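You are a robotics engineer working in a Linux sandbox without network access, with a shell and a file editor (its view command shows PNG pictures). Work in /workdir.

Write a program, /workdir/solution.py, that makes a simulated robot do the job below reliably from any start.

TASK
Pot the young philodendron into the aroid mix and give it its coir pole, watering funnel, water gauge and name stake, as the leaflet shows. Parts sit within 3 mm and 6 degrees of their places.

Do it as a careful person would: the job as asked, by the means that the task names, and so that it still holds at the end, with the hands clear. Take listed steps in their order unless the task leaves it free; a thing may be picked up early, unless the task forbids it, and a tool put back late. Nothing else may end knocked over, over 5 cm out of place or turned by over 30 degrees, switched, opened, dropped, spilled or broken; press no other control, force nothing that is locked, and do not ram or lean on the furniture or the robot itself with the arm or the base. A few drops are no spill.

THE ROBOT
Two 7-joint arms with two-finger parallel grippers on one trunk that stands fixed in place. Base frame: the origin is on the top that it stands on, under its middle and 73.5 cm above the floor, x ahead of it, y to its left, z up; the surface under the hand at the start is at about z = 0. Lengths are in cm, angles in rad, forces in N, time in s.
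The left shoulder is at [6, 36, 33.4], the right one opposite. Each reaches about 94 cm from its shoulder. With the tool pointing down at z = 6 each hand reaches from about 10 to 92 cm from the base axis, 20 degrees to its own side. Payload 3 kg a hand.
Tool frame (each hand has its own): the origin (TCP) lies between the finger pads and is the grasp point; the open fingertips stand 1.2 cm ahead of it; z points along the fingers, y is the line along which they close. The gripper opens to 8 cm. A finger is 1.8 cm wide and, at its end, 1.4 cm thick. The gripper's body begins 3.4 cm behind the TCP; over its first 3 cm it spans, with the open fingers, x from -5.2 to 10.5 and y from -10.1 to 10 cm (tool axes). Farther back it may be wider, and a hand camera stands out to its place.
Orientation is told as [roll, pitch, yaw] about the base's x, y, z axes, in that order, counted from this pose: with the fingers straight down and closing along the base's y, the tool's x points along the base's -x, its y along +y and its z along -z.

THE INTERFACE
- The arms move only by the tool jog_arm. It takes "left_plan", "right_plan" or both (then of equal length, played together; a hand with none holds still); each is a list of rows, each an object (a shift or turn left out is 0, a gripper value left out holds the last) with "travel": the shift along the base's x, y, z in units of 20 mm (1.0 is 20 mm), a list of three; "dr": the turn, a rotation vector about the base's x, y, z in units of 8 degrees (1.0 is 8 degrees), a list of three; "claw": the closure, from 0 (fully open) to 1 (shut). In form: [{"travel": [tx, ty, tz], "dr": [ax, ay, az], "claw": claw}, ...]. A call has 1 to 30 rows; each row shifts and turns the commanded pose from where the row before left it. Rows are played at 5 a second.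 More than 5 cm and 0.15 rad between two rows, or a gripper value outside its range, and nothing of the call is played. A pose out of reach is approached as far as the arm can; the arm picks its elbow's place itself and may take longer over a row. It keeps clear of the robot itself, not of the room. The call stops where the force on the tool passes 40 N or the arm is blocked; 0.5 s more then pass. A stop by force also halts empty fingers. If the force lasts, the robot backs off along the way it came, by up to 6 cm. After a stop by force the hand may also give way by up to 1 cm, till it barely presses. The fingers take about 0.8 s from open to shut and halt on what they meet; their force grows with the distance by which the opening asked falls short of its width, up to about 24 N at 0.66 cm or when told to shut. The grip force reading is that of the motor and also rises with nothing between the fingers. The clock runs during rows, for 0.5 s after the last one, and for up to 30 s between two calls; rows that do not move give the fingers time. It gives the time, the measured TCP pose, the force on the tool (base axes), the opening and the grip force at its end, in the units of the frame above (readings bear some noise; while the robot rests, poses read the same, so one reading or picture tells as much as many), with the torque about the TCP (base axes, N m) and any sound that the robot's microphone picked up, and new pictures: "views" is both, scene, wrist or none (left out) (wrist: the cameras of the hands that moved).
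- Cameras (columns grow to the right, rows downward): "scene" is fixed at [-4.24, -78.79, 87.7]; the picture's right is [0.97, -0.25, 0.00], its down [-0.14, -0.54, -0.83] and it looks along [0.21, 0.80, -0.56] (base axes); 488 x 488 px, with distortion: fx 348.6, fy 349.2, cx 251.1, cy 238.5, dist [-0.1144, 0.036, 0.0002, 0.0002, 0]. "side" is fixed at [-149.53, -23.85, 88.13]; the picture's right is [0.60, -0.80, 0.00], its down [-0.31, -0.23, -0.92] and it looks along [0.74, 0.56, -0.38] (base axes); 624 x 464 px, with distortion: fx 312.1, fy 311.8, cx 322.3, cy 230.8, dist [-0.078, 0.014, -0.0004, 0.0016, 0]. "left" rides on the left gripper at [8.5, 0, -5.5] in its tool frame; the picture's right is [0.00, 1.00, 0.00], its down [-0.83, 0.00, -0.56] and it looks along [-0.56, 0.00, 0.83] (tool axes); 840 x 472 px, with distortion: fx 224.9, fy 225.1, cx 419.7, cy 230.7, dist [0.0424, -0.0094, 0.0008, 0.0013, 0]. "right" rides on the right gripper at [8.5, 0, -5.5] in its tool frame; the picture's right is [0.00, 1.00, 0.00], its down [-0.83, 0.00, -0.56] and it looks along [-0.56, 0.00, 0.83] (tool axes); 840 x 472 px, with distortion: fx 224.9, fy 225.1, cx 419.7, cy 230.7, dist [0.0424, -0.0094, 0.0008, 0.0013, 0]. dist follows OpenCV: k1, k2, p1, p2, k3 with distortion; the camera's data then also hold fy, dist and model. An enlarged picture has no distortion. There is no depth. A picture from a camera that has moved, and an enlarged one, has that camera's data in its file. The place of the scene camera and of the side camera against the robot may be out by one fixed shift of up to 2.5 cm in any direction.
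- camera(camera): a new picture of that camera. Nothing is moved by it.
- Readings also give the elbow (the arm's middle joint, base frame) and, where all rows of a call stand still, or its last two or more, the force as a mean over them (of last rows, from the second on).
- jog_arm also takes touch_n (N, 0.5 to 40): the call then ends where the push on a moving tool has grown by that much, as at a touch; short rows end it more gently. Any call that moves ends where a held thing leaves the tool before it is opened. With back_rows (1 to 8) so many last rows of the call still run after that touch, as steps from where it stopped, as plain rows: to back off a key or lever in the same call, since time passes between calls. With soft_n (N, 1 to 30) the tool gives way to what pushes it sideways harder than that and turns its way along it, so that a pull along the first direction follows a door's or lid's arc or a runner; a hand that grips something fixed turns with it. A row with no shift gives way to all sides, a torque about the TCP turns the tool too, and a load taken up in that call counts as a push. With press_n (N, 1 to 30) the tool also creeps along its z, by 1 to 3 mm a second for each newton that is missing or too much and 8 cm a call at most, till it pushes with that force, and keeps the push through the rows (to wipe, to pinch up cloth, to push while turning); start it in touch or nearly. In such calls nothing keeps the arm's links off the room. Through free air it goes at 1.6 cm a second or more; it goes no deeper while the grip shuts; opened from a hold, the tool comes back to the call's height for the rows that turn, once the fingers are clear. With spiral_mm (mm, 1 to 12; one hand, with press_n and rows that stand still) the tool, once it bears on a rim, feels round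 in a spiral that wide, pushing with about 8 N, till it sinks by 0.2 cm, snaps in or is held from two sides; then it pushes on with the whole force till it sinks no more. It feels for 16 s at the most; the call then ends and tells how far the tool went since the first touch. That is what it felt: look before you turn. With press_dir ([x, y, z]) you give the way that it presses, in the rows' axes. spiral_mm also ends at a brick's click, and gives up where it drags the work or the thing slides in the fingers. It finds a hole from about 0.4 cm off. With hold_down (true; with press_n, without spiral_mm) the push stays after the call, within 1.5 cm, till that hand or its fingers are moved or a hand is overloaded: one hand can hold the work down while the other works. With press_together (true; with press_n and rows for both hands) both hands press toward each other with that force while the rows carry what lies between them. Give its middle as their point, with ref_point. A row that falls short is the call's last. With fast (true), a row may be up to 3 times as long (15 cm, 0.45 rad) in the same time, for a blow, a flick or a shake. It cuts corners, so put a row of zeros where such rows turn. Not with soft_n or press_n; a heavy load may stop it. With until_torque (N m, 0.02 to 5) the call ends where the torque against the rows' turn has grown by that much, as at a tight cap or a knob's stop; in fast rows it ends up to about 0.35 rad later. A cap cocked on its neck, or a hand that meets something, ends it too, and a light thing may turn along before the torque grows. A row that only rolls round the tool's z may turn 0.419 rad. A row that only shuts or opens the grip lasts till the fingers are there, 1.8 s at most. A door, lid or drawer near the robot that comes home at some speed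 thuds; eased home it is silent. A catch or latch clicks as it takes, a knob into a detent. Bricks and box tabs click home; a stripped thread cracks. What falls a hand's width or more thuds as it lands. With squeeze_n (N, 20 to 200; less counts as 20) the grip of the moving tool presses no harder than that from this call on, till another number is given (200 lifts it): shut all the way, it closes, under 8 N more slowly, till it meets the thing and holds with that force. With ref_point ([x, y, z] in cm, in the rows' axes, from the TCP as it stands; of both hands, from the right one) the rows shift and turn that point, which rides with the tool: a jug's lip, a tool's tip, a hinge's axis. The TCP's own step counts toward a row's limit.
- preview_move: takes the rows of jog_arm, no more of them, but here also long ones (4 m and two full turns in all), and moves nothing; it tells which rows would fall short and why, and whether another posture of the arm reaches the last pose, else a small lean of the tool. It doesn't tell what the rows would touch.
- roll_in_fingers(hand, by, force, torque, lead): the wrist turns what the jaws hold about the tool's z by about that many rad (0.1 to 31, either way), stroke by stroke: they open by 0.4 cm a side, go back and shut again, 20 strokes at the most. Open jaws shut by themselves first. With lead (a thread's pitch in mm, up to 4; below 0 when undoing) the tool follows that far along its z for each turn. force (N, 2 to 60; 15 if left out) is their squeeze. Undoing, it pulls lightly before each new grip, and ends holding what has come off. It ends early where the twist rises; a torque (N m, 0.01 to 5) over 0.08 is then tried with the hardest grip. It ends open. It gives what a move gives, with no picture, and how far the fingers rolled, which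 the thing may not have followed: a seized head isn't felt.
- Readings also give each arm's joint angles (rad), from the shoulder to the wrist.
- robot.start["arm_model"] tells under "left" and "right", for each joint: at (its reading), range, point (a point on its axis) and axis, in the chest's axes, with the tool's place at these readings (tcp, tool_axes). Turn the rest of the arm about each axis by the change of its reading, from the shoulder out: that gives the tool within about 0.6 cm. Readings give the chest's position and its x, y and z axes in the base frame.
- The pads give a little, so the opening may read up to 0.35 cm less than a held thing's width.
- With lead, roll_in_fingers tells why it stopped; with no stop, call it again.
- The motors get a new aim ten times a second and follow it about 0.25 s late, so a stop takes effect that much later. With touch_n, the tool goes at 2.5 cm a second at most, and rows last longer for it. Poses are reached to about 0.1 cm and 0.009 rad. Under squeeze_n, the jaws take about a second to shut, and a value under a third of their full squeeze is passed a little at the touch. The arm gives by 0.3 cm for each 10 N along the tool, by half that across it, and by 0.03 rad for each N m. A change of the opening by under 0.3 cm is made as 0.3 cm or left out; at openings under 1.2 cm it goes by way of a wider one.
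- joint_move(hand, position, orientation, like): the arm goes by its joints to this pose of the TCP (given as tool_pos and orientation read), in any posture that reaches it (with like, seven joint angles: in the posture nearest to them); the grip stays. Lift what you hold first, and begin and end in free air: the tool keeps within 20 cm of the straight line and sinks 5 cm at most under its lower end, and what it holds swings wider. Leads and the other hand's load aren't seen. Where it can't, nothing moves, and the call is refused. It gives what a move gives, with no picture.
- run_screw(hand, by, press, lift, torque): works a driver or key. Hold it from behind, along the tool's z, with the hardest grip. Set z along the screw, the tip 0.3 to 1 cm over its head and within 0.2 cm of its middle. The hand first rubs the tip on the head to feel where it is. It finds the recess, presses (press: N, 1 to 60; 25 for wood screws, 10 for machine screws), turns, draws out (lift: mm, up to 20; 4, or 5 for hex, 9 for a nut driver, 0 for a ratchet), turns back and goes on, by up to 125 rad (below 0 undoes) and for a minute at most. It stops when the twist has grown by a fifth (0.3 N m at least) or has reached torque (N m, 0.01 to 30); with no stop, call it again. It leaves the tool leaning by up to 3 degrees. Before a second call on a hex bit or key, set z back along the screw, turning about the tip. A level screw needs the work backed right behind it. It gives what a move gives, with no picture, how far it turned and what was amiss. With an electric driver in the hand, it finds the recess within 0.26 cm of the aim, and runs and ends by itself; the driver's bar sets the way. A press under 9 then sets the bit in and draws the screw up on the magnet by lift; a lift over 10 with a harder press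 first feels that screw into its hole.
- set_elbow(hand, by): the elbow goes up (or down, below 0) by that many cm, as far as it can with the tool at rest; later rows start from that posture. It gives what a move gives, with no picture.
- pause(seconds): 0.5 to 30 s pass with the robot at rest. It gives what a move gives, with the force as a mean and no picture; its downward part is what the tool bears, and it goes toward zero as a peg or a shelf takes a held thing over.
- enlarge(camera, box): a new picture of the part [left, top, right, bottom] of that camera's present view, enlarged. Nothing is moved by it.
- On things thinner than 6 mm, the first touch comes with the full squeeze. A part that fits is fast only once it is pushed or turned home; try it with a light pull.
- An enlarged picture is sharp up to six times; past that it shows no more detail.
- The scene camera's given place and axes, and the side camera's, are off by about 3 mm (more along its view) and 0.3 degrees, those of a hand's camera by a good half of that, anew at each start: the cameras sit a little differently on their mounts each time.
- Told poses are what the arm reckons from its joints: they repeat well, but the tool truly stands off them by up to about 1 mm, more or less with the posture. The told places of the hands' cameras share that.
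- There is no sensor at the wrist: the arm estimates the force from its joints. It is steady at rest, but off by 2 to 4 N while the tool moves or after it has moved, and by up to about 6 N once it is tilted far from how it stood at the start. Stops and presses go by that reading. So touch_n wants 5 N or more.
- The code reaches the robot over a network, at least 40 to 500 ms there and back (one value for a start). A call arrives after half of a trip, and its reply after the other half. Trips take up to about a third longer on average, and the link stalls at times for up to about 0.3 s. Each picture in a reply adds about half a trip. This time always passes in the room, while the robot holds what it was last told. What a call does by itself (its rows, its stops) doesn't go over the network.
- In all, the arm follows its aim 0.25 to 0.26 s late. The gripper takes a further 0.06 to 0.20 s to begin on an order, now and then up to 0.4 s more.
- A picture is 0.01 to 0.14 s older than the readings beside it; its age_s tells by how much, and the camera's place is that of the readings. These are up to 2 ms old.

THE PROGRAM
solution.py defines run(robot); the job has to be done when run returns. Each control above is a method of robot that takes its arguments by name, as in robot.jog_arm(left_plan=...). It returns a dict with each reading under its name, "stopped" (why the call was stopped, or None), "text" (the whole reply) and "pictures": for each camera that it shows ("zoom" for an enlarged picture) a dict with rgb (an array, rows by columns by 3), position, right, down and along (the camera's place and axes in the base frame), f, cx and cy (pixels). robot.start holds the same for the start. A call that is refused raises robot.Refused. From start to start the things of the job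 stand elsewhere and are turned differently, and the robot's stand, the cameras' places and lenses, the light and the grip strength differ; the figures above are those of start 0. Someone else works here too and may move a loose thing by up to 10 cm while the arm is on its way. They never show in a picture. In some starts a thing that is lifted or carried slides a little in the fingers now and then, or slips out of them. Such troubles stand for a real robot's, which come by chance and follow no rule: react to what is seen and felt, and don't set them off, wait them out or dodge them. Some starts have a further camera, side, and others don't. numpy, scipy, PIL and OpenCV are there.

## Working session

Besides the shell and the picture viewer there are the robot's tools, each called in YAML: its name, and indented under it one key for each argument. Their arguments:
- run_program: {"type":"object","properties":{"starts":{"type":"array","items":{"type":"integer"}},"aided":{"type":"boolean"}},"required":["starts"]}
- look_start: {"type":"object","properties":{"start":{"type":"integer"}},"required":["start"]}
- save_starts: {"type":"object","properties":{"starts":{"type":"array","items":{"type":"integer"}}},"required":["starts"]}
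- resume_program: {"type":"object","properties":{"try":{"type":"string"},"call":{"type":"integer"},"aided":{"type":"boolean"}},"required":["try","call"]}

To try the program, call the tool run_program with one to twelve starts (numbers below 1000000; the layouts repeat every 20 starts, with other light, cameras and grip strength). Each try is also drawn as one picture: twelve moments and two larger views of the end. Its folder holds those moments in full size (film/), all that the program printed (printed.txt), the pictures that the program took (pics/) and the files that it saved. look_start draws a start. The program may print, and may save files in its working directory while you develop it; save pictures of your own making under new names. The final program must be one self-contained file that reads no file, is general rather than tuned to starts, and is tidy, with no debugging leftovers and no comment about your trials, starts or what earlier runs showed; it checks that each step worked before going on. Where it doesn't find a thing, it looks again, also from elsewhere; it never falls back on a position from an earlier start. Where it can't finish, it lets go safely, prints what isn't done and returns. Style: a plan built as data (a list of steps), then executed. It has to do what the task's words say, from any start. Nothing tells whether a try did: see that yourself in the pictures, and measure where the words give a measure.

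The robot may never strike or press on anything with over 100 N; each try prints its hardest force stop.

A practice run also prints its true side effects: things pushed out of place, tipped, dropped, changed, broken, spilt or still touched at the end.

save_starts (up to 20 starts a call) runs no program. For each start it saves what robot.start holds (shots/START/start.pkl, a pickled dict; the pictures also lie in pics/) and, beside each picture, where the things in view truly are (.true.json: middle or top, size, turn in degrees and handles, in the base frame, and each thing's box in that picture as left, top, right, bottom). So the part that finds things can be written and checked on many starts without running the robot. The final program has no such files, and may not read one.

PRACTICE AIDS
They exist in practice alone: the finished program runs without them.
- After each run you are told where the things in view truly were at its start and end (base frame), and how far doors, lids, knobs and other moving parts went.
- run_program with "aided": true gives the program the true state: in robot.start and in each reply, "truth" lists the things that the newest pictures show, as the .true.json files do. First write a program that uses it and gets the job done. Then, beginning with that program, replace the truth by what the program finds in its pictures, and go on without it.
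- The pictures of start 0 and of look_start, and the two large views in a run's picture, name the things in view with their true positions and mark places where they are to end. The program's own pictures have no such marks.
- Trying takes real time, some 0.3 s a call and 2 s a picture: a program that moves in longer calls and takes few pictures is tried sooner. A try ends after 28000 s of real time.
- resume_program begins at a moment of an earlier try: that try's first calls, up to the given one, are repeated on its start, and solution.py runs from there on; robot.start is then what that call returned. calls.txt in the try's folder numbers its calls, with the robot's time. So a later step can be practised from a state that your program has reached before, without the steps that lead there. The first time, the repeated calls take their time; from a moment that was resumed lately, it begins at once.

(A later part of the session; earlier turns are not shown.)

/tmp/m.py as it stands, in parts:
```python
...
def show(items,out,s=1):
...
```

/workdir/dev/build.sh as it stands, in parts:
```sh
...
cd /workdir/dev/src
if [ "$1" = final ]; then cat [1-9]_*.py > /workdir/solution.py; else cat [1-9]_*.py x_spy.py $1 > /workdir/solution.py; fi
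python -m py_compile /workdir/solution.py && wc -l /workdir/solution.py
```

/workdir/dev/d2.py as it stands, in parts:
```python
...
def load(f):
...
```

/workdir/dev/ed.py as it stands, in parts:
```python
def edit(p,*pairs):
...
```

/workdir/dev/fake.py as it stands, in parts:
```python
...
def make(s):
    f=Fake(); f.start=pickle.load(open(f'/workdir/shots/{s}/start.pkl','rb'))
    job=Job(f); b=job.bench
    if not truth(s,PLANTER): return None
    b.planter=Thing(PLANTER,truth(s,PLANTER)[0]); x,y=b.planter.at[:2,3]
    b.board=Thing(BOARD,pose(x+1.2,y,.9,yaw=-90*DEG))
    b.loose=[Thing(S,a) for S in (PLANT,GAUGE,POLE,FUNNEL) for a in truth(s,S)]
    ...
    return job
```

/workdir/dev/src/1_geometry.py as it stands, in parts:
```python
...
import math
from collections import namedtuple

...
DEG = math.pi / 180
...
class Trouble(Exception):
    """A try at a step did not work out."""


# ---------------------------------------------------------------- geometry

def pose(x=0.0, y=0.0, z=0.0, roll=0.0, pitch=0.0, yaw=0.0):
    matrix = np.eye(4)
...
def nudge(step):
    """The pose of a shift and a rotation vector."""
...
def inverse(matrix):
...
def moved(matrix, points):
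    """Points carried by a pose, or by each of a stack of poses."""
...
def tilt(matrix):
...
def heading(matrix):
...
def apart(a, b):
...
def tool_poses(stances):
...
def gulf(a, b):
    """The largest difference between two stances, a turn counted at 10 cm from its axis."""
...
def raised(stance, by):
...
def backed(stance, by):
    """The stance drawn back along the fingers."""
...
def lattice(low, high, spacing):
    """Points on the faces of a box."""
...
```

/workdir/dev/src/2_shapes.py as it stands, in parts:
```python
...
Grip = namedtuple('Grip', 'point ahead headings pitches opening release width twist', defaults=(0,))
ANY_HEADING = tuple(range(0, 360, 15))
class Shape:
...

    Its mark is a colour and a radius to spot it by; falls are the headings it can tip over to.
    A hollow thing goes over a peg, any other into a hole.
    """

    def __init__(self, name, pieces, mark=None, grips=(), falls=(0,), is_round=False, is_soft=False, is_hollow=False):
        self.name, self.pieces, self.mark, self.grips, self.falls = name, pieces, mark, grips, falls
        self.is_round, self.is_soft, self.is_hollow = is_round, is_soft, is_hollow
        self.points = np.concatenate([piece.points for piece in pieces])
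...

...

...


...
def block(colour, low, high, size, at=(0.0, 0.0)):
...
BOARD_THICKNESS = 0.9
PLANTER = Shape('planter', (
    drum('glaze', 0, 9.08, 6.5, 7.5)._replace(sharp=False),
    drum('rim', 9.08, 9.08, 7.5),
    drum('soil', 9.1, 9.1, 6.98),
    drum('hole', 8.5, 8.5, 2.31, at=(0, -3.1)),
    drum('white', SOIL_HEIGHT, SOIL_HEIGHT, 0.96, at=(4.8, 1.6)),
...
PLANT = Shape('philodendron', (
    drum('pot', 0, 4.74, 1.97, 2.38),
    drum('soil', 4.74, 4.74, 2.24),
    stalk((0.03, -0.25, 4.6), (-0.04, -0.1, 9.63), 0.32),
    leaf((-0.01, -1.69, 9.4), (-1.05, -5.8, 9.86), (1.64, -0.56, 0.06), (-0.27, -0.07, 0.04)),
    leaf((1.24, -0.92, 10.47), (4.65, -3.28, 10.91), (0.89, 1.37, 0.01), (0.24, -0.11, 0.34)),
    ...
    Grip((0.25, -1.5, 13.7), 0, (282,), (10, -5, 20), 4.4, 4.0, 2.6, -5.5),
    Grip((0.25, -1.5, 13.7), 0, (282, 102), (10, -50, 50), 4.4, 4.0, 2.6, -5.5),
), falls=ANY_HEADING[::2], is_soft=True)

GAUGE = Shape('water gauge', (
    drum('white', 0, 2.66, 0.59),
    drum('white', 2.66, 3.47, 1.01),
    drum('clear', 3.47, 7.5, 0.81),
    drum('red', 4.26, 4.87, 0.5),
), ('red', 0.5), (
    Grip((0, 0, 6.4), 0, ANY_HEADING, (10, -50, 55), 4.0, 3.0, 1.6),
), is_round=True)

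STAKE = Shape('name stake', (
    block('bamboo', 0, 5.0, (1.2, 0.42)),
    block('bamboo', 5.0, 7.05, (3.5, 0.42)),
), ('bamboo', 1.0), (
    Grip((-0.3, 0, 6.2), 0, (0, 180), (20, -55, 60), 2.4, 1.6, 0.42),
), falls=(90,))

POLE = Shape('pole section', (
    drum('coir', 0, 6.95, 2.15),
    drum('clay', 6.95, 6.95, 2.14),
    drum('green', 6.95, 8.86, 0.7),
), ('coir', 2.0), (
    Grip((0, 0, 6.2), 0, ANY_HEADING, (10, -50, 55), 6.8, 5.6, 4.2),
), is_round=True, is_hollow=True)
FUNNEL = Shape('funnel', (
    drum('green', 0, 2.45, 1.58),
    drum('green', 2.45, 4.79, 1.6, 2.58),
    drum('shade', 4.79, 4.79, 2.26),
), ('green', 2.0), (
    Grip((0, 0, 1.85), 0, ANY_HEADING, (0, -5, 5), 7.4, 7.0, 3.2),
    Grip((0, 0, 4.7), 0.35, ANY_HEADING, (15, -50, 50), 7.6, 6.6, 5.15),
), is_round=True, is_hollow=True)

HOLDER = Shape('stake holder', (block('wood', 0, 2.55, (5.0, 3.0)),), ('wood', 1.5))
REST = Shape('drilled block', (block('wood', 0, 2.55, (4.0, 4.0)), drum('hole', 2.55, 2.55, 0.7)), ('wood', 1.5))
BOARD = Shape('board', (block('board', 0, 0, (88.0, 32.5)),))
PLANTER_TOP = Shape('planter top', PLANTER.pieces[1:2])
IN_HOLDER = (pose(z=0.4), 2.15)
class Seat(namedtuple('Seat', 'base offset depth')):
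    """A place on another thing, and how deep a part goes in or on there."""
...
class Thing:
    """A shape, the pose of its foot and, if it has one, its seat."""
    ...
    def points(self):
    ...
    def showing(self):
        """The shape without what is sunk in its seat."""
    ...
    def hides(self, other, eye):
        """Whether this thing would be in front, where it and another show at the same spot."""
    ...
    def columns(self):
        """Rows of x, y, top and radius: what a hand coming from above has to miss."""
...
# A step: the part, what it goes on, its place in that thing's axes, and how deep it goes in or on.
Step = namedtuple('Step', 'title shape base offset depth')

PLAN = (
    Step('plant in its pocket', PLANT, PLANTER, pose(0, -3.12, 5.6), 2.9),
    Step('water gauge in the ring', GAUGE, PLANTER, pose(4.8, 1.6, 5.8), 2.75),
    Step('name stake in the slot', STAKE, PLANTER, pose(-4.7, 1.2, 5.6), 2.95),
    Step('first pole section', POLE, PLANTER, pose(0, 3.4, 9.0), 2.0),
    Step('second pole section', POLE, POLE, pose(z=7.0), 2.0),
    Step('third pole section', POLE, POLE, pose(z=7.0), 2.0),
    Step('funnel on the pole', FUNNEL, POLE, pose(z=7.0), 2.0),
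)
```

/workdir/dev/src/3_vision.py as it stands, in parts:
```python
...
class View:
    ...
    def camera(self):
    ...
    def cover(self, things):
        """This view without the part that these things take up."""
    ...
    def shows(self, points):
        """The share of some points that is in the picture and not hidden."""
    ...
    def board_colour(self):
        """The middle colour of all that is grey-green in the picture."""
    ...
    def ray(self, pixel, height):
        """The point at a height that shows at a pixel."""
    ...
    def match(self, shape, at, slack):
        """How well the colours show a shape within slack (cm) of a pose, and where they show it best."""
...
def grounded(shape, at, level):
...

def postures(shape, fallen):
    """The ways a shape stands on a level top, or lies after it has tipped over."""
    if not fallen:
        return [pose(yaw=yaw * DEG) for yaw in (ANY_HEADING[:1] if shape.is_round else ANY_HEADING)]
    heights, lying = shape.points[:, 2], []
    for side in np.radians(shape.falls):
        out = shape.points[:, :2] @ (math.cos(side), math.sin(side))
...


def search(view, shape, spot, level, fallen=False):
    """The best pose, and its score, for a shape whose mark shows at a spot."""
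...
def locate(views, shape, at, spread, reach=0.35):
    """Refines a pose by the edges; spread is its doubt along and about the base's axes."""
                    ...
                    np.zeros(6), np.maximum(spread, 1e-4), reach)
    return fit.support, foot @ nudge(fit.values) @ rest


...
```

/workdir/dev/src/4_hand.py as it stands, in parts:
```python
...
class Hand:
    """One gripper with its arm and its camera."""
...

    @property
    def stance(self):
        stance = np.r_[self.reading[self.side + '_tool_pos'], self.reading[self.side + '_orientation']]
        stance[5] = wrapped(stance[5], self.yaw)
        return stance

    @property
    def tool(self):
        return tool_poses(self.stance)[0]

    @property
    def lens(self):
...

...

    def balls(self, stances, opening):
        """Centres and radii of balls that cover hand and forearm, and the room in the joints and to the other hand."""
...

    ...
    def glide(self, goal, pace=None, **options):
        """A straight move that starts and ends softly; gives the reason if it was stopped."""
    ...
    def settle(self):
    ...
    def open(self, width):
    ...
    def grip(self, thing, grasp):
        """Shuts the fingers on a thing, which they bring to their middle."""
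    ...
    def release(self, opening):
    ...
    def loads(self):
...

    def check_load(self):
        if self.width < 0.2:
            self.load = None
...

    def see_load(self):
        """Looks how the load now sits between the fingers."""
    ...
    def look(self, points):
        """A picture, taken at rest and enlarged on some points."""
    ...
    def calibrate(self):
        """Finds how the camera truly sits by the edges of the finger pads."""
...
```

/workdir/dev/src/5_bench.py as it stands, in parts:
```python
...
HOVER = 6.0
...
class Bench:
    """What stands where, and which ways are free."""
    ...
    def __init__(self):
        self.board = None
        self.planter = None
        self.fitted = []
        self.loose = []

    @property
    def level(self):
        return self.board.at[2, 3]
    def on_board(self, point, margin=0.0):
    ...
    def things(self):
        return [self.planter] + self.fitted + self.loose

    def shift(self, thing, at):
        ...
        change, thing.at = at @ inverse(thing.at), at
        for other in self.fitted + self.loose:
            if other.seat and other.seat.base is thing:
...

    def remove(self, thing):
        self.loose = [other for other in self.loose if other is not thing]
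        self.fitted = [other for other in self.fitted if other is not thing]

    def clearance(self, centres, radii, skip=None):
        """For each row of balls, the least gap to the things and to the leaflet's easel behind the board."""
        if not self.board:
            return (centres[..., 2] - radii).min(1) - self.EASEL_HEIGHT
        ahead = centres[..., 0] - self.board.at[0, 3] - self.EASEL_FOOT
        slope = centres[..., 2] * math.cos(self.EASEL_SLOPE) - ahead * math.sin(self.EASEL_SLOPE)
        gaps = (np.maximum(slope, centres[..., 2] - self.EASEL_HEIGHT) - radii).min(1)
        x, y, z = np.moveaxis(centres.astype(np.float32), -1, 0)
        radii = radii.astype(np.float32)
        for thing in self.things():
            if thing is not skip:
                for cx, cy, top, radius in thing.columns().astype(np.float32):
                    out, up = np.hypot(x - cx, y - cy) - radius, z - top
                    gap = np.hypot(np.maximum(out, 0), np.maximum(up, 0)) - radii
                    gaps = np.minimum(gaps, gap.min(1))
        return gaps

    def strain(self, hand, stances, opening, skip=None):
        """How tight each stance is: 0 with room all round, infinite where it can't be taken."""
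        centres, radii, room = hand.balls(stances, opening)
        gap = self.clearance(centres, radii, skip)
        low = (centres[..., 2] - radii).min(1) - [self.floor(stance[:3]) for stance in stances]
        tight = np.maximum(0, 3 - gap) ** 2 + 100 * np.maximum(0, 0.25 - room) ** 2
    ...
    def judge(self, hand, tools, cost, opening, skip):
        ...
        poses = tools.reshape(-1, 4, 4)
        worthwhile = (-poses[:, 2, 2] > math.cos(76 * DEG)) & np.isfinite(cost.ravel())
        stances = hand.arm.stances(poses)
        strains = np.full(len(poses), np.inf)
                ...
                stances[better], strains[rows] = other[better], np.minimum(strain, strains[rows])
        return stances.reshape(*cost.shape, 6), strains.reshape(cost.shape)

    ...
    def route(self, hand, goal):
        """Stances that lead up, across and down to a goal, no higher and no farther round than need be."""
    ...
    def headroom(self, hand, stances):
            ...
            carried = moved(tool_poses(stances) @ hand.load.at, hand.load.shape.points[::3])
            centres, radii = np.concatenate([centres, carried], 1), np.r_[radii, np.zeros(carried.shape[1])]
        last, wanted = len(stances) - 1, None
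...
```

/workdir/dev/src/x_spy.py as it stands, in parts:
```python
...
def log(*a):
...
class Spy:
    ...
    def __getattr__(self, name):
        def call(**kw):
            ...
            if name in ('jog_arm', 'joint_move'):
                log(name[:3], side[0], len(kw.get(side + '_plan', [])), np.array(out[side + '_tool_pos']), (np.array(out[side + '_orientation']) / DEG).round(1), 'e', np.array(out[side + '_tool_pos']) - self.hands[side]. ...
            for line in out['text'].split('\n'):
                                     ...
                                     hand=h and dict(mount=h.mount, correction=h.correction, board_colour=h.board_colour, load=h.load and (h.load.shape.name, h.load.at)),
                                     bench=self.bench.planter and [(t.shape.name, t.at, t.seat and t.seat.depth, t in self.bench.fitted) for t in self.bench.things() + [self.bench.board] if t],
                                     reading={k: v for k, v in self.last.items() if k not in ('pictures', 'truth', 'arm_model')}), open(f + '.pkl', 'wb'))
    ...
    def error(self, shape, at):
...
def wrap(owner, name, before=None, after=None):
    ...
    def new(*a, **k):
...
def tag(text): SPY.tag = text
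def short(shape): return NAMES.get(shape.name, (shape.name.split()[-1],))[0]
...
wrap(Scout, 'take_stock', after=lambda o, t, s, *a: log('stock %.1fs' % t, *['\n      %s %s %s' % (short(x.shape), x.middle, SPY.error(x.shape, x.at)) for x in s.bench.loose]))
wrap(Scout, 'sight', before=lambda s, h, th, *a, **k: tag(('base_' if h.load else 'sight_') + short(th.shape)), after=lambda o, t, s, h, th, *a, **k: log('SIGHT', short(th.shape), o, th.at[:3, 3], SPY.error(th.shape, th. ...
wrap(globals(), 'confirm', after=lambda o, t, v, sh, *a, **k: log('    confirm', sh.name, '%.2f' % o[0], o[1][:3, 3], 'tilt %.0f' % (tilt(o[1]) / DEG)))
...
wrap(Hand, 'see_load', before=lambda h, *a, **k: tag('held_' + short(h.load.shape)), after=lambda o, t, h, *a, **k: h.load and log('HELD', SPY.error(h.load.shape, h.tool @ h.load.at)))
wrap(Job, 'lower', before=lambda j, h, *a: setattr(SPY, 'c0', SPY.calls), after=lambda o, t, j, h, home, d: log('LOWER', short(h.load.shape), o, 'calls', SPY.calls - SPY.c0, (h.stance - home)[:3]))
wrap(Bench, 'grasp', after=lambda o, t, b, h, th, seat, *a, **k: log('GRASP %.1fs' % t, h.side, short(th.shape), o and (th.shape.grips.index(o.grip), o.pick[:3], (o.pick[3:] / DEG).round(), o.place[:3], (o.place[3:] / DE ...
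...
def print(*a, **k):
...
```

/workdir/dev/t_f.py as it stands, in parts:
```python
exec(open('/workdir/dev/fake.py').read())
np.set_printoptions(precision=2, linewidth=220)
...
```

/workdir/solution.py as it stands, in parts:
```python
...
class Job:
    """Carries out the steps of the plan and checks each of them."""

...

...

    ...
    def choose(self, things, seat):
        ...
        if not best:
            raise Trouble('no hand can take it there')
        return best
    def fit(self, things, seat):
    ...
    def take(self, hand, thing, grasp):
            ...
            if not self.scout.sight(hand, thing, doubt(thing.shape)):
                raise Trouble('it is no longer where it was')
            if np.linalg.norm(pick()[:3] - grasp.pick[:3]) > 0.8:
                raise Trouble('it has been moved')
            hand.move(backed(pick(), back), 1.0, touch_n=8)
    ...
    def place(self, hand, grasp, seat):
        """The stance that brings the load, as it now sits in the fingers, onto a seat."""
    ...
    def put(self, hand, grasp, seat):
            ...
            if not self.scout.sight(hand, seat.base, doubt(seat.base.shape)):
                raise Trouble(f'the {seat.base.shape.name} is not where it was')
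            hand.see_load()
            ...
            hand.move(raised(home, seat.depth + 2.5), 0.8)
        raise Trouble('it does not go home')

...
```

```bash
cd /workdir; cat > /tmp/e2.py <<'E'
exec(open('dev/ed.py').read())
edit('2_shapes.py',
('''    Its mark is a colour and a radius to spot it by; falls are the headings it can tip over to.
    A hollow thing goes over a peg, any other into a hole.
    """

    def __init__(self, name, pieces, mark=None, grips=(), falls=(0,), is_round=False, is_soft=False, is_hollow=False):
        self.name, self.pieces, self.mark, self.grips, self.falls = name, pieces, mark, grips, falls
''','''    Its mark is a colour and a radius to spot it by; falls are the headings it can tip over to; blur is
    the least slide between the fingers that a picture can tell. A hollow thing goes over a peg.
    """

    def __init__(self, name, pieces, mark=None, grips=(), falls=(0,), blur=0.1,
                 is_round=False, is_soft=False, is_hollow=False):
        self.name, self.pieces, self.mark, self.grips, self.falls, self.blur = name, pieces, mark, grips, falls, blur
'''),
("""    Grip((0.25, -1.5, 13.7), 0, (282, 102), (10, -50, 50), 4.4, 4.0, 2.6, -5.5),
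""","""    Grip((0.25, -1.5, 13.7), 0, (282, 102), (10, -50, 50), 4.4, 4.0, 2.6, -5.5),
    Grip((0, -0.17, 7.0), 0, tuple(range(50, 135, 8)), (55, 40, 70), 3.0, 3.0, 0.6),
"""),
("""    Grip((0, 0, 6.4), 0, ANY_HEADING, (10, -50, 55), 4.0, 3.0, 1.6),
""","""    Grip((0, 0, 6.4), 0, ANY_HEADING, (10, -50, 55), 4.0, 3.0, 1.6),
    Grip((0, 0, 5.5), 1.0, ANY_HEADING, (-45, -55, -35), 4.0, 3.0, 1.6),
"""),
("block('bamboo', 5.0, 7.05, (3.5, 0.42))","block('bamboo', 5.0, 7.1, (3.5, 0.42))"),
("""    Grip((-0.3, 0, 6.2), 0, (0, 180), (20, -55, 60), 2.4, 1.6, 0.42),
), falls=(90,))""","""    Grip((-0.3, 0, 6.2), 0, (0, 180), (20, -55, 60), 2.4, 1.6, 0.42),
    Grip((0, 0, 5.0), 1.87, (90, 270), (-45, -45, -45), 5.4, 4.8, 3.6),
), falls=(90,), blur=0.35)"""),
("Grip((0, 0, 6.2), 0, ANY_HEADING, (10, -50, 55), 6.8, 5.6, 4.2)","Grip((0, 0, 5.9), 0, ANY_HEADING, (10, -55, 55), 6.8, 5.6, 4.2)"),
("""    Grip((0, 0, 4.7), 0.35, ANY_HEADING, (15, -50, 50), 7.6, 6.6, 5.15),
""","""    Grip((0, 0, 4.7), 0.35, ANY_HEADING, (15, -50, 50), 7.6, 6.6, 5.15),
    Grip((0, 0, 1.2), 0.2, ANY_HEADING, (130, 120, 140), 5.4, 4.6, 3.2),
"""),
("""    @property
    def fallen(self):
        return tilt(self.at) > 10 * DEG
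""","""    @property
    def fallen(self):
        return tilt(self.at) > 10 * DEG

    def misfit(self):
        \"\"\"How far the thing is off its seat, where 1 is the most that is let pass.\"\"\"
        off = inverse(self.seat.at) @ self.at
        shift = moved(off, self.shape.middle[None])[0] - self.shape.middle
        turn = 0 if self.shape.is_round else abs(heading(off))
        return max(math.hypot(*shift[:2]) / 0.45, abs(shift[2]) / 0.35, tilt(off) / (5 * DEG), turn / (4 * DEG))
"""),
("""Step = namedtuple('Step', 'title shape base offset depth')

PLAN = (
    Step('plant in its pocket', PLANT, PLANTER, pose(0, -3.12, 5.6), 2.9),
    Step('water gauge in the ring', GAUGE, PLANTER, pose(4.8, 1.6, 5.8), 2.75),
    Step('name stake in the slot', STAKE, PLANTER, pose(-4.7, 1.2, 5.6), 2.95),
    Step('first pole section', POLE, PLANTER, pose(0, 3.4, 9.0), 2.0),
    Step('second pole section', POLE, POLE, pose(z=7.0), 2.0),
    Step('third pole section', POLE, POLE, pose(z=7.0), 2.0),
    Step('funnel on the pole', FUNNEL, POLE, pose(z=7.0), 2.0),
)""","""Step = namedtuple('Step', 'part shape base offset depth')

PLAN = (
    Step('philodendron', PLANT, 'planter', pose(0, -3.12, 5.6), 2.9),
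    Step('water gauge', GAUGE, 'planter', pose(4.8, 1.6, 5.8), 2.75),
    Step('name stake', STAKE, 'planter', pose(-4.7, 1.2, 5.6), 2.95),
    Step('first pole section', POLE, 'planter', pose(0, 3.4, 9.0), 2.0),
    Step('second pole section', POLE, 'first pole section', pose(z=7.0), 2.0),
    Step('third pole section', POLE, 'second pole section', pose(z=7.0), 2.0),
    Step('funnel', FUNNEL, 'third pole section', pose(z=7.0), 2.0),
)"""),
)
edit('3_vision.py',
("""    heights, lying = shape.points[:, 2], []
""","""    heights, lying = shape.points[:, 2], [pose(pitch=math.pi)] * (shape is FUNNEL)
"""),
('''def postures(shape, fallen):
    """The ways a shape stands on a level top, or lies after it has tipped over."""''','''def levelled(shape, at):
    """The same pose, but a fallen round thing is counted as rolled so that its y is level."""
    if not shape.is_round or math.sin(tilt(at)) < 0.2:
        return at
    return at @ pose(yaw=math.atan2(-at[2, 1], -at[2, 0]))


def postures(shape, fallen):
    """The ways a shape stands on a level top, or lies after it has tipped over."""'''),
("""    return fit.support, foot @ nudge(fit.values) @ rest
""","""    return fit.support, levelled(shape, foot @ nudge(fit.values) @ rest)
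"""),
)
edit('5_bench.py',
("""        self.planter = None
        self.fitted = []
        self.loose = []

    @property
    def level(self):""","""        self.fitted = {}
        self.loose = []

    @property
    def planter(self):
        return self.fitted['planter']

    @property
    def level(self):"""),
("return [self.planter] + self.fitted + self.loose","return [*self.fitted.values(), *self.loose]"),
("for other in self.fitted + self.loose:","for other in self.things():"),
("""        self.loose = [other for other in self.loose if other is not thing]
        self.fitted = [other for other in self.fitted if other is not thing]
""","""        self.loose = [other for other in self.loose if other is not thing]
        self.fitted = {name: other for name, other in self.fitted.items() if other is not thing}

    def on_top(self, at):
        \"\"\"A pose on the board or the table, as a seat.\"\"\"
        return Seat(self.board, inverse(self.board.at) @ at, 0.0)

    def stops(self, thing):
        \"\"\"Seats where a thing can be put down to be taken another way: upright ones first.\"\"\"
        shape = thing.shape
        if shape is STAKE:
            return [Seat(holder, *IN_HOLDER) for holder in self.loose if holder.shape is HOLDER]
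        spots = moved(self.board.at, np.mgrid[-36:37:3, -7:3:3, :1].reshape(3, -1).T)
        others = np.concatenate([other.columns() for other in self.things() if other is not thing])
        room = (np.linalg.norm(spots[:, None, :2] - others[:, :2], axis=2) - others[:, 3]).min(1)
        merit = np.minimum(room, 12) - 0.08 * np.linalg.norm(spots - thing.middle, axis=1)
        places = []
        for _ in range(3):
            places.append(spots[merit.argmax()])
            merit[np.linalg.norm(spots - places[-1], axis=1) < 9] = -np.inf
        upright = [pose(yaw=heading(self.planter.at) + turn * DEG) for turn in (0, 60, -60)[:1 if shape.is_round else 3]]
        lying = [at for at in postures(shape, True) if tilt(at) < 3][::6] if thing.fallen and shape.is_round else []
        return [self.on_top(grounded(shape, pose(*(place - moved(at, shape.middle[None])[0])) @ at, self.level))
                for at in upright + lying for place in places]
"""),
("""        worthwhile = (-poses[:, 2, 2] > math.cos(76 * DEG)) & np.isfinite(cost.ravel())
""","""        slant = np.abs(poses[:, 2, 1])
        worthwhile = (-poses[:, 2, 2] > math.cos(76 * DEG)) & (slant < 0.5) & np.isfinite(cost.ravel())
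"""),
("strains.reshape(cost.shape)","(strains + 12 * slant).reshape(cost.shape)"),
("np.r_[radii, np.zeros(carried.shape[1])]","np.r_[radii, np.full(carried.shape[1], 0.7)]"),
)
E
python /tmp/e2.py
cat > dev/src/6_scout.py <<'E'


# ---------------------------------------------------------------- finding the things

SURE = 0.17
LOOSE_SHAPES = (PLANT, POLE, FUNNEL, REST, HOLDER, GAUGE)


def doubt(shape, shift=0.4, height=0.03, lean=0.0):
    """How far a pose may be out, along and about the base's axes."""
    return shift, shift, height, lean, lean, max(lean, 0.0 if shape.is_round else 0.25 * shift)


def confirm(view, shape, at, spread):
    """Refines a pose and gives it with a measure of how sure it is that the shape is there."""
    support, at = locate([view], shape, at, spread)
    return support * view.match(shape, at, 0.1)[0], at


class Scout:
    """Takes the hands about, one at a time, and keeps the bench's record true by their cameras.

    Places are for the left hand and mirrored for the right; stations are counted from the planter.
    """

    PARKED = (38, 56, 38)
    OVERVIEWS = ((46, 8, 36), (54, 24, 40), (36, 24, 40))
    SEARCH_STATIONS = ((13, 23, 30), (0, 33, 30), (22, 12, 38), (-6, 16, 38))
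    REVIEW_STATIONS = ((0, 20, 44), (-10, 14, 44), (16, 14, 44))

    def __init__(self, robot):
        self.hands = [Hand(robot, side) for side in ('left', 'right')]
        self.bench = Bench()
        self.stations = deque(self.SEARCH_STATIONS)

    def park(self, hand):
        goal = np.r_[np.multiply(self.PARKED, (1, hand.outward, 1)), 0, 0, 0]
        if gulf(goal, hand.stance) > 1:
            for stance in self.bench.route(hand, goal):
                hand.move(stance)

    def travel(self, hand, goal):
        for other in self.hands:
            if other is not hand:
                self.park(other)
        for stance in self.bench.route(hand, goal):
            hand.move(stance)

    def look_down(self, hand, place, area):
        """A picture of an area from a place, with the camera looking straight down."""
        stance = np.r_[place, 0, math.acos(hand.mount[2, 2]), 0]
        while self.bench.board and self.bench.strain(hand, stance[None], 8)[0] > 0.5 and stance[2] < 50:
            stance = raised(stance, 3)
        self.travel(hand, stance)
        if not hand.calibrated:
            hand.calibrate()
        hand.open(8)
        view = hand.look(area)
        if hand.board_colour is None:
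            hand.board_colour = view.board_colour()
        return view if hand.board_colour is not None else None

    def round_trip(self, stations, hands, area):
        """Pictures from stations round the planter; area(hand) gives the points to take in."""
        for ahead, aside, height in stations:
            for hand in hands:
                x, y = self.bench.planter.at[:2, 3]
                view = self.look_down(hand, (x + ahead, y + aside * hand.outward, height), area(hand))
                if view:
                    yield view

    def find_planter(self):
        bench = self.bench
        for x, y, z in self.OVERVIEWS:
            for hand in self.hands:
                view = self.look_down(hand, (x, y * hand.outward, z), lattice((10, -70, 0), (70, 70, 0), 99))
                for spot in view.spots(*PLANTER.mark, BOARD_THICKNESS)[:4] if view else ():
                    at = search(view, PLANTER, spot, BOARD_THICKNESS)[1]
                    sure, at = confirm(view, PLANTER, at, doubt(PLANTER))
                    if sure > SURE:
                        bench.shift(bench.fitted.setdefault('planter', Thing(PLANTER, at)), at)
                        if not bench.board:
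                            at = view.match(BOARD, at, 6.0)[1]
                            bench.board = Thing(BOARD, locate([view], BOARD, at, doubt(BOARD, 1.0, 0), 1.5)[1])
                        self.take_stock(view)
                        return
        raise Hopeless('the planter was not found')

    def spot(self, view, shape, fallen=False):
        """The things of a shape that a picture shows on the bench, standing or fallen."""
        bench, found = self.bench, []
        for spot in view.spots(*shape.mark, bench.level)[:8]:
            point = view.ray(spot, bench.level + 2)
            if not bench.on_board(point, -14 if shape.grips else 1) or not view.shows(point[None]):
                continue
            score, at = search(view, shape, spot, bench.level, fallen)
            if not bench.on_board(Thing(shape, at).middle):
                score, at = search(view, shape, spot, bench.level - BOARD_THICKNESS, fallen)
            if score > 0.25:
                sure, at = confirm(view, shape, at, doubt(shape, 0.4, 0.03 + 0.2 * fallen, 0.1 * fallen))
                if sure > SURE * (1 + 0.4 * fallen):
                    found.append(Thing(shape, at))
                    view = view.cover(found[-1:])
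        return found

    def take_stock(self, view, wanted=None):
        """Brings the list of loose things up to date, and gives those of the wanted shape that show."""
        def missing(shape, things):
            there = sum(thing.shape is shape for thing in [*things, *bench.fitted.values()])
            return there < max(1, sum(step.shape is shape for step in PLAN))

        bench, seen = self.bench, []
        view = view.cover([Thing(PLANTER_TOP, bench.planter.at)] + [part for part in bench.fitted.values() if part.seat])
        for shape in LOOSE_SHAPES:
            seen += self.spot(view.cover(seen), shape) if missing(shape, seen) else []
        for holder in [thing for thing in seen if thing.shape is HOLDER and missing(STAKE, seen)]:
            if holder.at[:3, 0] @ bench.board.at[:3, 0] < 0:
                holder.at = holder.at @ pose(yaw=math.pi)
            seat = Seat(holder, *IN_HOLDER)
            stake = Thing(STAKE, seat.at, seat)
            if confirm(view, stake.showing, stake.at, doubt(STAKE, 0.15, lean=0.05))[0] > SURE:
                seen.append(stake)
        if wanted and missing(wanted, seen):
            seen += self.spot(view.cover(seen), wanted, fallen=True)
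        view = view.cover(seen)
        hidden = [old for old in bench.loose if view.shows(old.points) < 0.7 or not old.shape.grips]
        bench.loose = list(seen)
        for old in hidden:
            if missing(old.shape, bench.loose) and all(apart(old.at, new.at) > 3 for new in seen if new.shape is old.shape):
                bench.loose.append(old)
        return [thing for thing in seen if thing.shape is wanted]

    def find(self, shape):
        """Loose things of a shape, freshly seen; it looks first on the side where one last was."""
        def own_side(hand):
            return lattice((-18, -2, 0), (25, 48, 0), 99) * (1, hand.outward, 1) + middle * (1, 1, 0)

        middle = self.bench.planter.middle
        last = [thing.middle[1] - middle[1] for thing in self.bench.loose if thing.shape is shape]
        hands = sorted(self.hands, key=lambda hand: -hand.outward * np.mean(last) if last else abs(hand.stance[1]))
        for view in self.round_trip(self.stations, hands, own_side):
            found = self.take_stock(view, shape)
            if found:
                return found
        raise Hopeless(f'no {shape.name} was found')

    def recognise(self, view, thing, spread):
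        """Corrects a thing's pose by a picture, and tells whether it is there."""
        shape, eye = thing.showing, view.camera[:3, 3]
        others = [other for other in self.bench.fitted.values() if other.seat and other is not thing]
        view = view.cover([other for other in others if other.hides(thing, eye)] + view.hand.loads())
        guesses = [thing.at, view.match(shape, thing.at, 1.2)[1]]
        guesses += [thing.at @ pose(yaw=turn) for turn in (-0.1, 0.1, -0.2, 0.2) if thing.shape is PLANT]
        sure, at = 0.0, thing.at
        for guess in guesses:
            trial = confirm(view, shape, guess, spread)
            sure, at = trial if trial[0] > sure + 0.02 else (sure, at)
        if sure > SURE:
            self.bench.shift(thing, at)
        return sure > SURE

    def sight(self, hand, thing, spread):
        """Looks at a thing from where the hand is."""
        return self.recognise(hand.look(moved(thing.at, thing.showing.points)), thing, spread)

    def review(self, parts):
        """Looks from all sides till some parts have been seen on their seats, and forgets those that aren't."""
        def area(_):
            return np.concatenate([thing.points for thing in self.bench.fitted.values()])

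        for view in self.round_trip(self.REVIEW_STATIONS, sorted(self.hands, key=lambda h: abs(h.stance[1])), area):
            if not self.recognise(view, self.bench.planter, doubt(PLANTER)):
                self.find_planter()
                continue
            parts = [part for part in parts if not self.recognise(view, part, doubt(part.shape, 0.2, 0.05, 0.01))]
            if not parts:
                return
        for part in parts:
            self.bench.remove(part)
E
cat > dev/src/7_job.py <<'E'


# ---------------------------------------------------------------- doing the steps

# A move: the thing, the hand that takes it, the grasp, and the seat that it is put on.
Move = namedtuple('Move', 'thing hand grasp seat')


class Job:
    """Carries out the steps of the plan and checks each of them."""

    TRIES = 8
    OVER = 3.2

    def __init__(self, robot):
        self.scout = Scout(robot)
        self.bench = self.scout.bench
        self.way_back = None

    def is_done(self, step):
        return step.part in self.bench.fitted and self.bench.fitted[step.part].misfit() < 1

    def do(self, step):
        for _ in range(self.TRIES):
            if self.is_done(step):
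                return
            if step.base not in self.bench.fitted:
                raise Hopeless(f'the {step.base} is not in its place')
            seat = Seat(self.bench.fitted[step.base], step.offset, step.depth)
            try:
                things = [self.bench.fitted[step.part]] if step.part in self.bench.fitted else self.scout.find(step.shape)
                self.carry(self.choose(things, seat), step.part)
            except Trouble as trouble:
                print(f'{step.part}: {trouble}')
                self.recover(step, seat)
        if not self.is_done(step):
            raise Hopeless(f'the {step.part} could not be fitted')

    def recover(self, step, seat):
        """After a failed try: frees the hands and, if it happened at the planter, looks how that stands."""
        near = any(math.dist(hand.stance[:2], seat.at[:2, 3]) < 9 for hand in self.scout.hands)
        self.let_go()
        self.scout.stations.rotate(-1)
        if near:
            self.scout.review([self.bench.fitted.setdefault(step.part, Thing(step.shape, seat.at, seat))])

    def choose(self, things, seat):
        """The next move: straight to the seat if a thing stands ready for that, else to a stop on the board."""
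        ways = [([thing for thing in things if not thing.fallen], seat)]
        ways += [([thing], stop) for thing in things for stop in self.bench.stops(thing)]
        for things, seat in ways:
            move = self.best_move(things, seat)
            if move:
                return move
        raise Trouble('no hand can take it there')

    def best_move(self, things, seat):
        middle = self.bench.planter.at[1, 3]
        options = [(0.1 * apart(thing.at, seat.at) + 8 * (hand.outward * (thing.middle[1] - middle) < 0), thing, hand)
                   for thing in things for hand in self.scout.hands]
        best, least = None, np.inf
        for bother, thing, hand in sorted(options, key=lambda option: option[0]):
            grasp = bother + 2 < least and self.bench.grasp(hand, thing, seat)
            if grasp and bother + grasp.cost < least:
                best, least = Move(thing, hand, grasp, seat), bother + grasp.cost
        return best

    def carry(self, move, name):
        thing, hand, grasp, seat = move
        self.take(hand, thing, grasp)
        self.put(hand, seat, grasp.place)
        part = Thing(thing.shape, hand.tool @ hand.load.at, seat)
        hand.release(grasp.grip.release)
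        hand.move(backed(hand.stance, HOVER), 1.0)
        if seat.base not in self.bench.fitted.values():
            self.bench.loose.append(part)
            return
        self.bench.fitted[name] = part
        if not self.scout.sight(hand, part, doubt(part.shape, 0.3, 0.1, 0.03)):
            raise Trouble('it does not show in its place')
        if self.bench.fitted[name].misfit() < 1 and part.shape.is_round:
            part.at = seat.at

    def take(self, hand, thing, grasp):
        """Comes to a thing along the fingers, looking on the way, grips it and lifts it."""
        spread = doubt(thing.shape, 0.4, 0.1, 0.05) if thing.fallen else doubt(thing.shape)
        self.scout.travel(hand, backed(grasp.pick, HOVER))
        hand.open(grasp.grip.opening)
        for back in (HOVER / 2, 0, 0):
            if not self.scout.sight(hand, thing, spread):
                raise Trouble('it is no longer where it was')
            pick = hand.arm.stance(thing.at @ grasp.hold, grasp.pick)
            if gulf(pick, grasp.pick) > 1.5:
                raise Trouble('it has been moved')
            if hand.glide(backed(pick, back), 1.0, touch_n=8) and gulf(pick, hand.stance) > 0.4:
                raise Trouble('something is in the way of the fingers')
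        if thing not in self.bench.fitted.values():
            self.way_back = thing.seat or self.bench.on_top(thing.at), pick, grasp.grip.release
        self.bench.remove(thing)
        hand.grip(thing, grasp)
        hand.move(raised(hand.stance, 3.5), 1.0)
        hand.check_load()
        hand.load.at = pose(yaw=-grasp.grip.twist * DEG) @ hand.load.at

    def put(self, hand, seat, near):
        """Carries the load over a seat, looks at both and lowers it home; near is about the stance for that."""
        def home():
            goal = seat.at
            if hand.load.shape.is_round:
                goal = goal @ pose(yaw=heading(inverse(goal) @ tool_poses(near)[0] @ hand.load.at))
            return hand.arm.stance(goal @ inverse(hand.load.at), near)

        spots = np.mgrid[-0.6:0.61:0.03, -0.6:0.61:0.03].reshape(2, -1).T
        chance = (1 + (spots ** 2).sum(1) / 0.15 ** 2) ** -2
        aside = 3.5 * (seat.base.shape is POLE) * np.array([math.cos(near[5]), math.sin(near[5]), 0, 0, 0, 0])
        for _ in range(4):
            self.scout.travel(hand, raised(home(), seat.depth + self.OVER) + aside)
            hand.check_load()
            if seat.depth and not self.scout.sight(hand, seat.base, doubt(seat.base.shape)):
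                raise Trouble(f'the {seat.base.shape.name} is not where it was')
            hand.see_load()
            hand.move(raised(home(), seat.depth + self.OVER), 1.0)
            for _ in range(8):
                gap = self.lower(hand, home() + np.r_[spots[chance.argmax()], 0, 0, 0, 0], seat.depth)
                if gap < max(0.7, 0.4 * seat.depth):
                    return
                if abs(gap - seat.depth) > 0.45:
                    break
                missed = (hand.loads()[0].at - seat.at)[:2, 3]
                chance *= 1 - 0.85 * np.exp(-0.5 * ((spots - missed) ** 2).sum(1) / 0.07 ** 2)
            hand.move(raised(hand.stance, self.OVER), 0.8)
        raise Trouble('it does not go home')

    @staticmethod
    def lower(hand, home, depth):
        """Lowers the load till it bears, and gives how far that is short of home."""
        hand.move(raised(home, depth + 0.6), 1.0)
        hand.settle()
        hand.move(raised(home, depth + 0.6))
        hand.glide(raised(hand.stance, -depth - 1.3), 0.18, touch_n=6)
        gap = hand.stance[2] - home[2]
        if gap > 0.25 and abs(gap - depth) > 0.35:
            hand.glide(raised(hand.stance, -gap - 0.4), 0.15, touch_n=9)
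        hand.check_load()
        return hand.stance[2] - home[2]

    def let_go(self):
        """Puts a load back where it came from, or else down on what is under it, and draws the hand back."""
        for hand in self.scout.hands:
            hand.settle()
            if hand.load and not hand.is_empty:
                seat, near, opening = self.way_back
                try:
                    self.put(hand, seat, near)
                except Trouble:
                    hand.glide(raised(hand.stance, -hand.stance[2]), 0.4, touch_n=6)
                self.bench.loose += hand.loads()
                hand.release(opening)
            hand.load = None
            if self.bench.board and self.bench.strain(hand, hand.stance[None], hand.width)[0] > 0:
                hand.glide(backed(hand.stance, HOVER), 1.0, touch_n=12)

    def execute(self, plan):
        self.scout.find_planter()
        for step in plan:
            self.do(step)
        self.scout.review([self.bench.fitted[step.part] for step in plan])
        for step in plan:
            self.do(step)

    def withdraw(self):
        self.let_go()
        for hand in self.scout.hands:
            self.scout.park(hand)


def run(robot):
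    job = Job(robot)
    for stage in (lambda: job.execute(PLAN), job.withdraw):
        try:
            stage()
        except (Hopeless, Trouble, robot.Refused) as reason:
            print(f'Stopped: {reason}.')
    undone = [step.part for step in PLAN if not job.is_done(step)]
    print(f'Not fitted: {", ".join(undone)}.' if undone else 'All parts are in their places.')
E
cat > /tmp/e3.py <<'E'
exec(open('dev/ed.py').read())
edit('1_geometry.py',("from collections import namedtuple","from collections import deque, namedtuple"),
('''    """A try at a step did not work out."""
''','''    """A try at a step did not work out."""


class Hopeless(Exception):
    """The job can't be finished."""
'''))
edit('4_hand.py',("""    def check_load(self):
        if self.width < 0.2:""","""    def check_load(self):
        if self.is_empty:"""),
("""    def balls(self""","""    @property
    def is_empty(self):
        return self.width < 0.2

    def balls(self"""))
edit('x_spy.py',
(" 'e', np.array(out[side + '_tool_pos']) - self.hands[side].aim[:3],",""),
("bench=self.bench.planter and [(t.shape.name, t.at, t.seat and t.seat.depth, t in self.bench.fitted)","bench=self.bench.board and [(t.shape.name, t.at, t.seat and t.seat.depth, t in self.bench.fitted.values())"),
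("""wrap(Scout, 'sight', before=lambda s, h, th, *a, **k: tag(('base_' if h.load else 'sight_') + short(th.shape)), after=lambda o, t, s, h, th, *a, **k: log('SIGHT', short(th.shape), o, th.at[:3, 3], SPY.error(th.shape, th.at)))""",
"""wrap(Scout, 'sight', before=lambda s, h, th, *a, **k: tag(('base_' if h.load else 'sight_') + short(th.shape)))
wrap(Scout, 'recognise', after=lambda o, t, s, v, th, *a, **k: log('SIGHT', short(th.shape), o, th.at[:3, 3], SPY.error(th.shape, th.at), 'misfit %.2f' % th.misfit() if th.seat else ''))
wrap(Scout, 'review', before=lambda s, p: log('REVIEW', len(p)))"""),
("""wrap(Job, 'lower', before=lambda j, h, *a: setattr(SPY, 'c0', SPY.calls), after=lambda o, t, j, h, home, d: log('LOWER', short(h.load.shape), o, 'calls', SPY.calls - SPY.c0, (h.stance - home)[:3]))""",
"""wrap(Job, 'lower', after=lambda o, t, h, home, d: log('LOWER', short(h.load.shape), 'gap %.2f' % o, (h.stance - home)[:2]))
Job.lower = staticmethod(Job.lower)"""),
)
E
python /tmp/e3.py; dev/build.sh; sed -i 's/b.planter=Thing(PLANTER,truth(s,PLANTER)\[0\]);/b.fitted["planter"]=Thing(PLANTER,truth(s,PLANTER)[0]);/' dev/fake.py
cat > dev/t_plan.py <<'E'
exec(open('/workdir/dev/fake.py').read())
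for s in map(int, sys.argv[1:]):
    job=make(s)
    if not job: continue
    b=job.bench; out=f'{s:2d} '; t0=time.time()
    for step in PLAN:
        seat=Seat(b.fitted[step.base],step.offset,step.depth)
        c=[t for t in b.loose if t.shape is step.shape]
        if c:
            try:
                th,h,g,to=job.choose(c,seat)
                ga=[b.clearance(*h.balls(x[None],w)[:2],th)[0] for x,w in ((g.pick,g.grip.opening),(g.place,g.grip.release))]
                out+=' %s%s%d p%d %d>%d c%.1f,%.1f|'%('' if to is seat else 'STOP',h.side[0],th.shape.grips.index(g.grip),round(g.pick[4]/DEG),round(g.pick[5]/DEG),round(g.place[5]/DEG),*np.minimum(ga,9))
            except Trouble: out+=' NONE |'; th=c[0]
            b.remove(th)
        else: out+=' - |'
        b.fitted[step.part]=Thing(step.shape,seat.at,seat)
    print(out,'%.0fs'%(time.time()-t0),flush=True)
E
(python dev/t_plan.py 0 1 2 3 4 5 6 7 8 9 > /tmp/p1 2>&1 & python dev/t_plan.py 10 11 12 13 14 15 16 17 18 19 > /tmp/p2 2>&1; wait); cat /tmp/p1 /tmp/p2
```

```text
1539 /workdir/solution.py
 0  l0 p10 87>-168 c9.0,8.9| l0 p20 0>0 c3.9,1.3| l0 p50 90>90 c2.7,0.6| r0 p20 15>15 c3.1,1.2| r0 p10 30>30 c3.0,3.5| r0 p10 0>0 c4.7,3.5| r1 p15 0>0 c9.0,3.2| 22s
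 1  l0 p10 53>-168 c9.0,8.9| l0 p20 75>0 c2.8,1.3| l0 p50 90>90 c2.7,0.6| r0 p15 0>30 c2.3,1.0| r0 p10 -45>-45 c2.2,3.5| r0 p10 0>0 c4.4,3.5| r1 p25 -15>-15 c9.0,3.1| 19s
 2  l0 p10 -55>-168 c9.0,8.9| l0 p20 -30>0 c3.2,1.3| l0 p50 90>90 c2.7,0.6| r0 p20 15>15 c2.9,1.2| r0 p10 -30>-30 c2.4,3.5| r0 p10 -15>-15 c3.1,3.5| r1 p15 0>0 c9.0,3.2| 22s
 3  l0 p-5 -166>-168 c7.8,8.9| l0 p30 -150>-75 c2.8,1.6| l0 p35 90>90 c2.6,0.1| r0 p20 -30>15 c2.8,1.2| r0 p10 0>0 c3.6,3.5| r0 p40 15>15 c5.5,3.3| r1 p15 0>0 c5.7,3.2| 19s
 4  l0 p10 -77>-168 c5.7,8.9| l0 p25 0>0 c3.8,1.3| l0 p50 90>90 c2.7,0.6| r0 p20 -15>15 c3.4,1.2| r0 p10 60>60 c2.0,3.5| r0 p15 15>15 c5.5,3.4| r1 p15 0>0 c6.2,3.2| 21s
 5  l0 p20 25>-168 c8.2,8.8| l0 p35 15>15 c1.4,1.6| l0 p35 90>90 c2.6,0.1| l0 p15 0>30 c2.2,1.0| r0 p20 -45>-45 c3.1,3.4| r0 p40 0>0 c7.6,3.3| r1 p15 0>0 c6.5,3.2| 20s
 6  l1 p20 -7>12 c7.7,8.8| l0 p20 15>0 c1.8,1.3| l0 p50 90>90 c2.7,0.6| r0 p15 15>30 c3.0,1.0| r0 p10 60>60 c3.9,3.5| r0 p25 15>15 c3.6,3.3| r1 p15 0>0 c8.7,3.2| 21s
 8  l0 p10 57>-168 c6.9,8.9| l0 p20 90>0 c3.0,1.3| l0 p50 90>90 c2.7,0.6| r0 p20 15>15 c5.0,1.2| l0 p0 -135>-135 c1.7,3.5| r0 p20 15>15 c2.4,3.4| r0 p5 0>0 c3.4,1.5| 23s
 9  l0 p10 -61>-168 c7.8,8.9| l0 p20 15>0 c1.4,1.3| l0 p35 90>90 c2.6,0.1| r0 p20 -45>15 c2.6,1.2| r0 p10 75>75 c2.6,3.3| r0 p10 0>0 c4.2,3.5| r1 p15 15>15 c9.0,3.2| 22s
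10  l1 p30 -10>12 c6.5,8.7| l0 p20 0>0 c3.0,1.3| l0 p35 90>90 c2.6,0.1| r0 p20 0>15 c2.8,1.2| r0 p10 105>105 c1.6,3.1| r0 p10 0>0 c4.6,3.5| r1 p15 15>15 c9.0,3.2| 23s
11  l1 p35 -73>12 c8.3,8.7| l0 p20 30>0 c3.2,1.3| l0 p35 90>90 c2.6,0.1| l0 p20 0>15 c2.8,1.2| r0 p15 75>75 c3.3,3.4| r0 p30 15>15 c9.0,3.3| r1 p35 165>165 c1.9,3.1| 22s
12  r0 p10 31>192 c7.6,8.9| l0 p20 0>0 c4.0,1.3| l0 p35 90>90 c2.6,0.1| r0 p15 15>30 c2.8,1.0| r0 p10 105>105 c1.4,3.1| r0 p35 45>45 c4.9,3.3| r1 p15 0>0 c5.7,3.2| 24s
13  l0 p10 97>-168 c9.0,8.9| l0 p20 0>0 c3.0,1.3| l0 p50 90>90 c2.7,0.6| r0 p15 120>30 c2.3,1.0| r0 p25 15>15 c2.8,3.3| r0 p10 -30>-30 c3.6,3.5| r0 p5 0>0 c1.2,1.5| 20s
14  l0 p15 25>-168 c9.0,8.8| - | l0 p50 90>90 c2.7,0.6| r0 p20 -30>15 c3.2,1.2| r0 p10 0>0 c3.8,3.5| r0 p20 60>60 c2.9,3.4| r1 p15 0>0 c7.0,3.2| 21s
15  l0 p0 -179>-168 c5.6,9.0| l0 p40 75>15 c2.4,1.6| l0 p35 90>90 c2.6,0.1| r0 p15 0>30 c2.6,1.0| r0 p20 45>45 c3.7,3.4| r0 p40 15>15 c3.8,3.3| r1 p15 0>0 c7.9,3.2| 21s
16  l0 p10 -134>-168 c8.7,8.9| l0 p15 0>0 c1.9,1.0| l0 p30 90>90 c2.6,0.1| r0 p15 15>30 c2.7,1.0| r0 p10 45>45 c3.7,3.5| r0 p20 15>15 c3.4,3.4| r1 p15 0>0 c9.0,3.2| 22s
18  r0 p10 232>192 c7.7,8.9| l0 p20 90>0 c2.1,1.3| l0 p35 90>90 c2.6,0.1| r0 p15 0>30 c2.1,1.0| r0 p30 -60>-60 c2.2,3.3| r0 p15 0>0 c5.0,3.4| r1 p15 0>0 c5.6,3.2| 23s
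19  l0 p15 107>-168 c6.7,8.8| l0 p20 0>0 c2.9,1.3| l0 p50 90>90 c2.7,0.6| r0 p15 15>30 c2.1,1.0| r0 p10 -15>-15 c3.9,3.5| r0 p10 0>0 c3.1,3.5| r1 p20 0>0 c9.0,3.2| 22s
```

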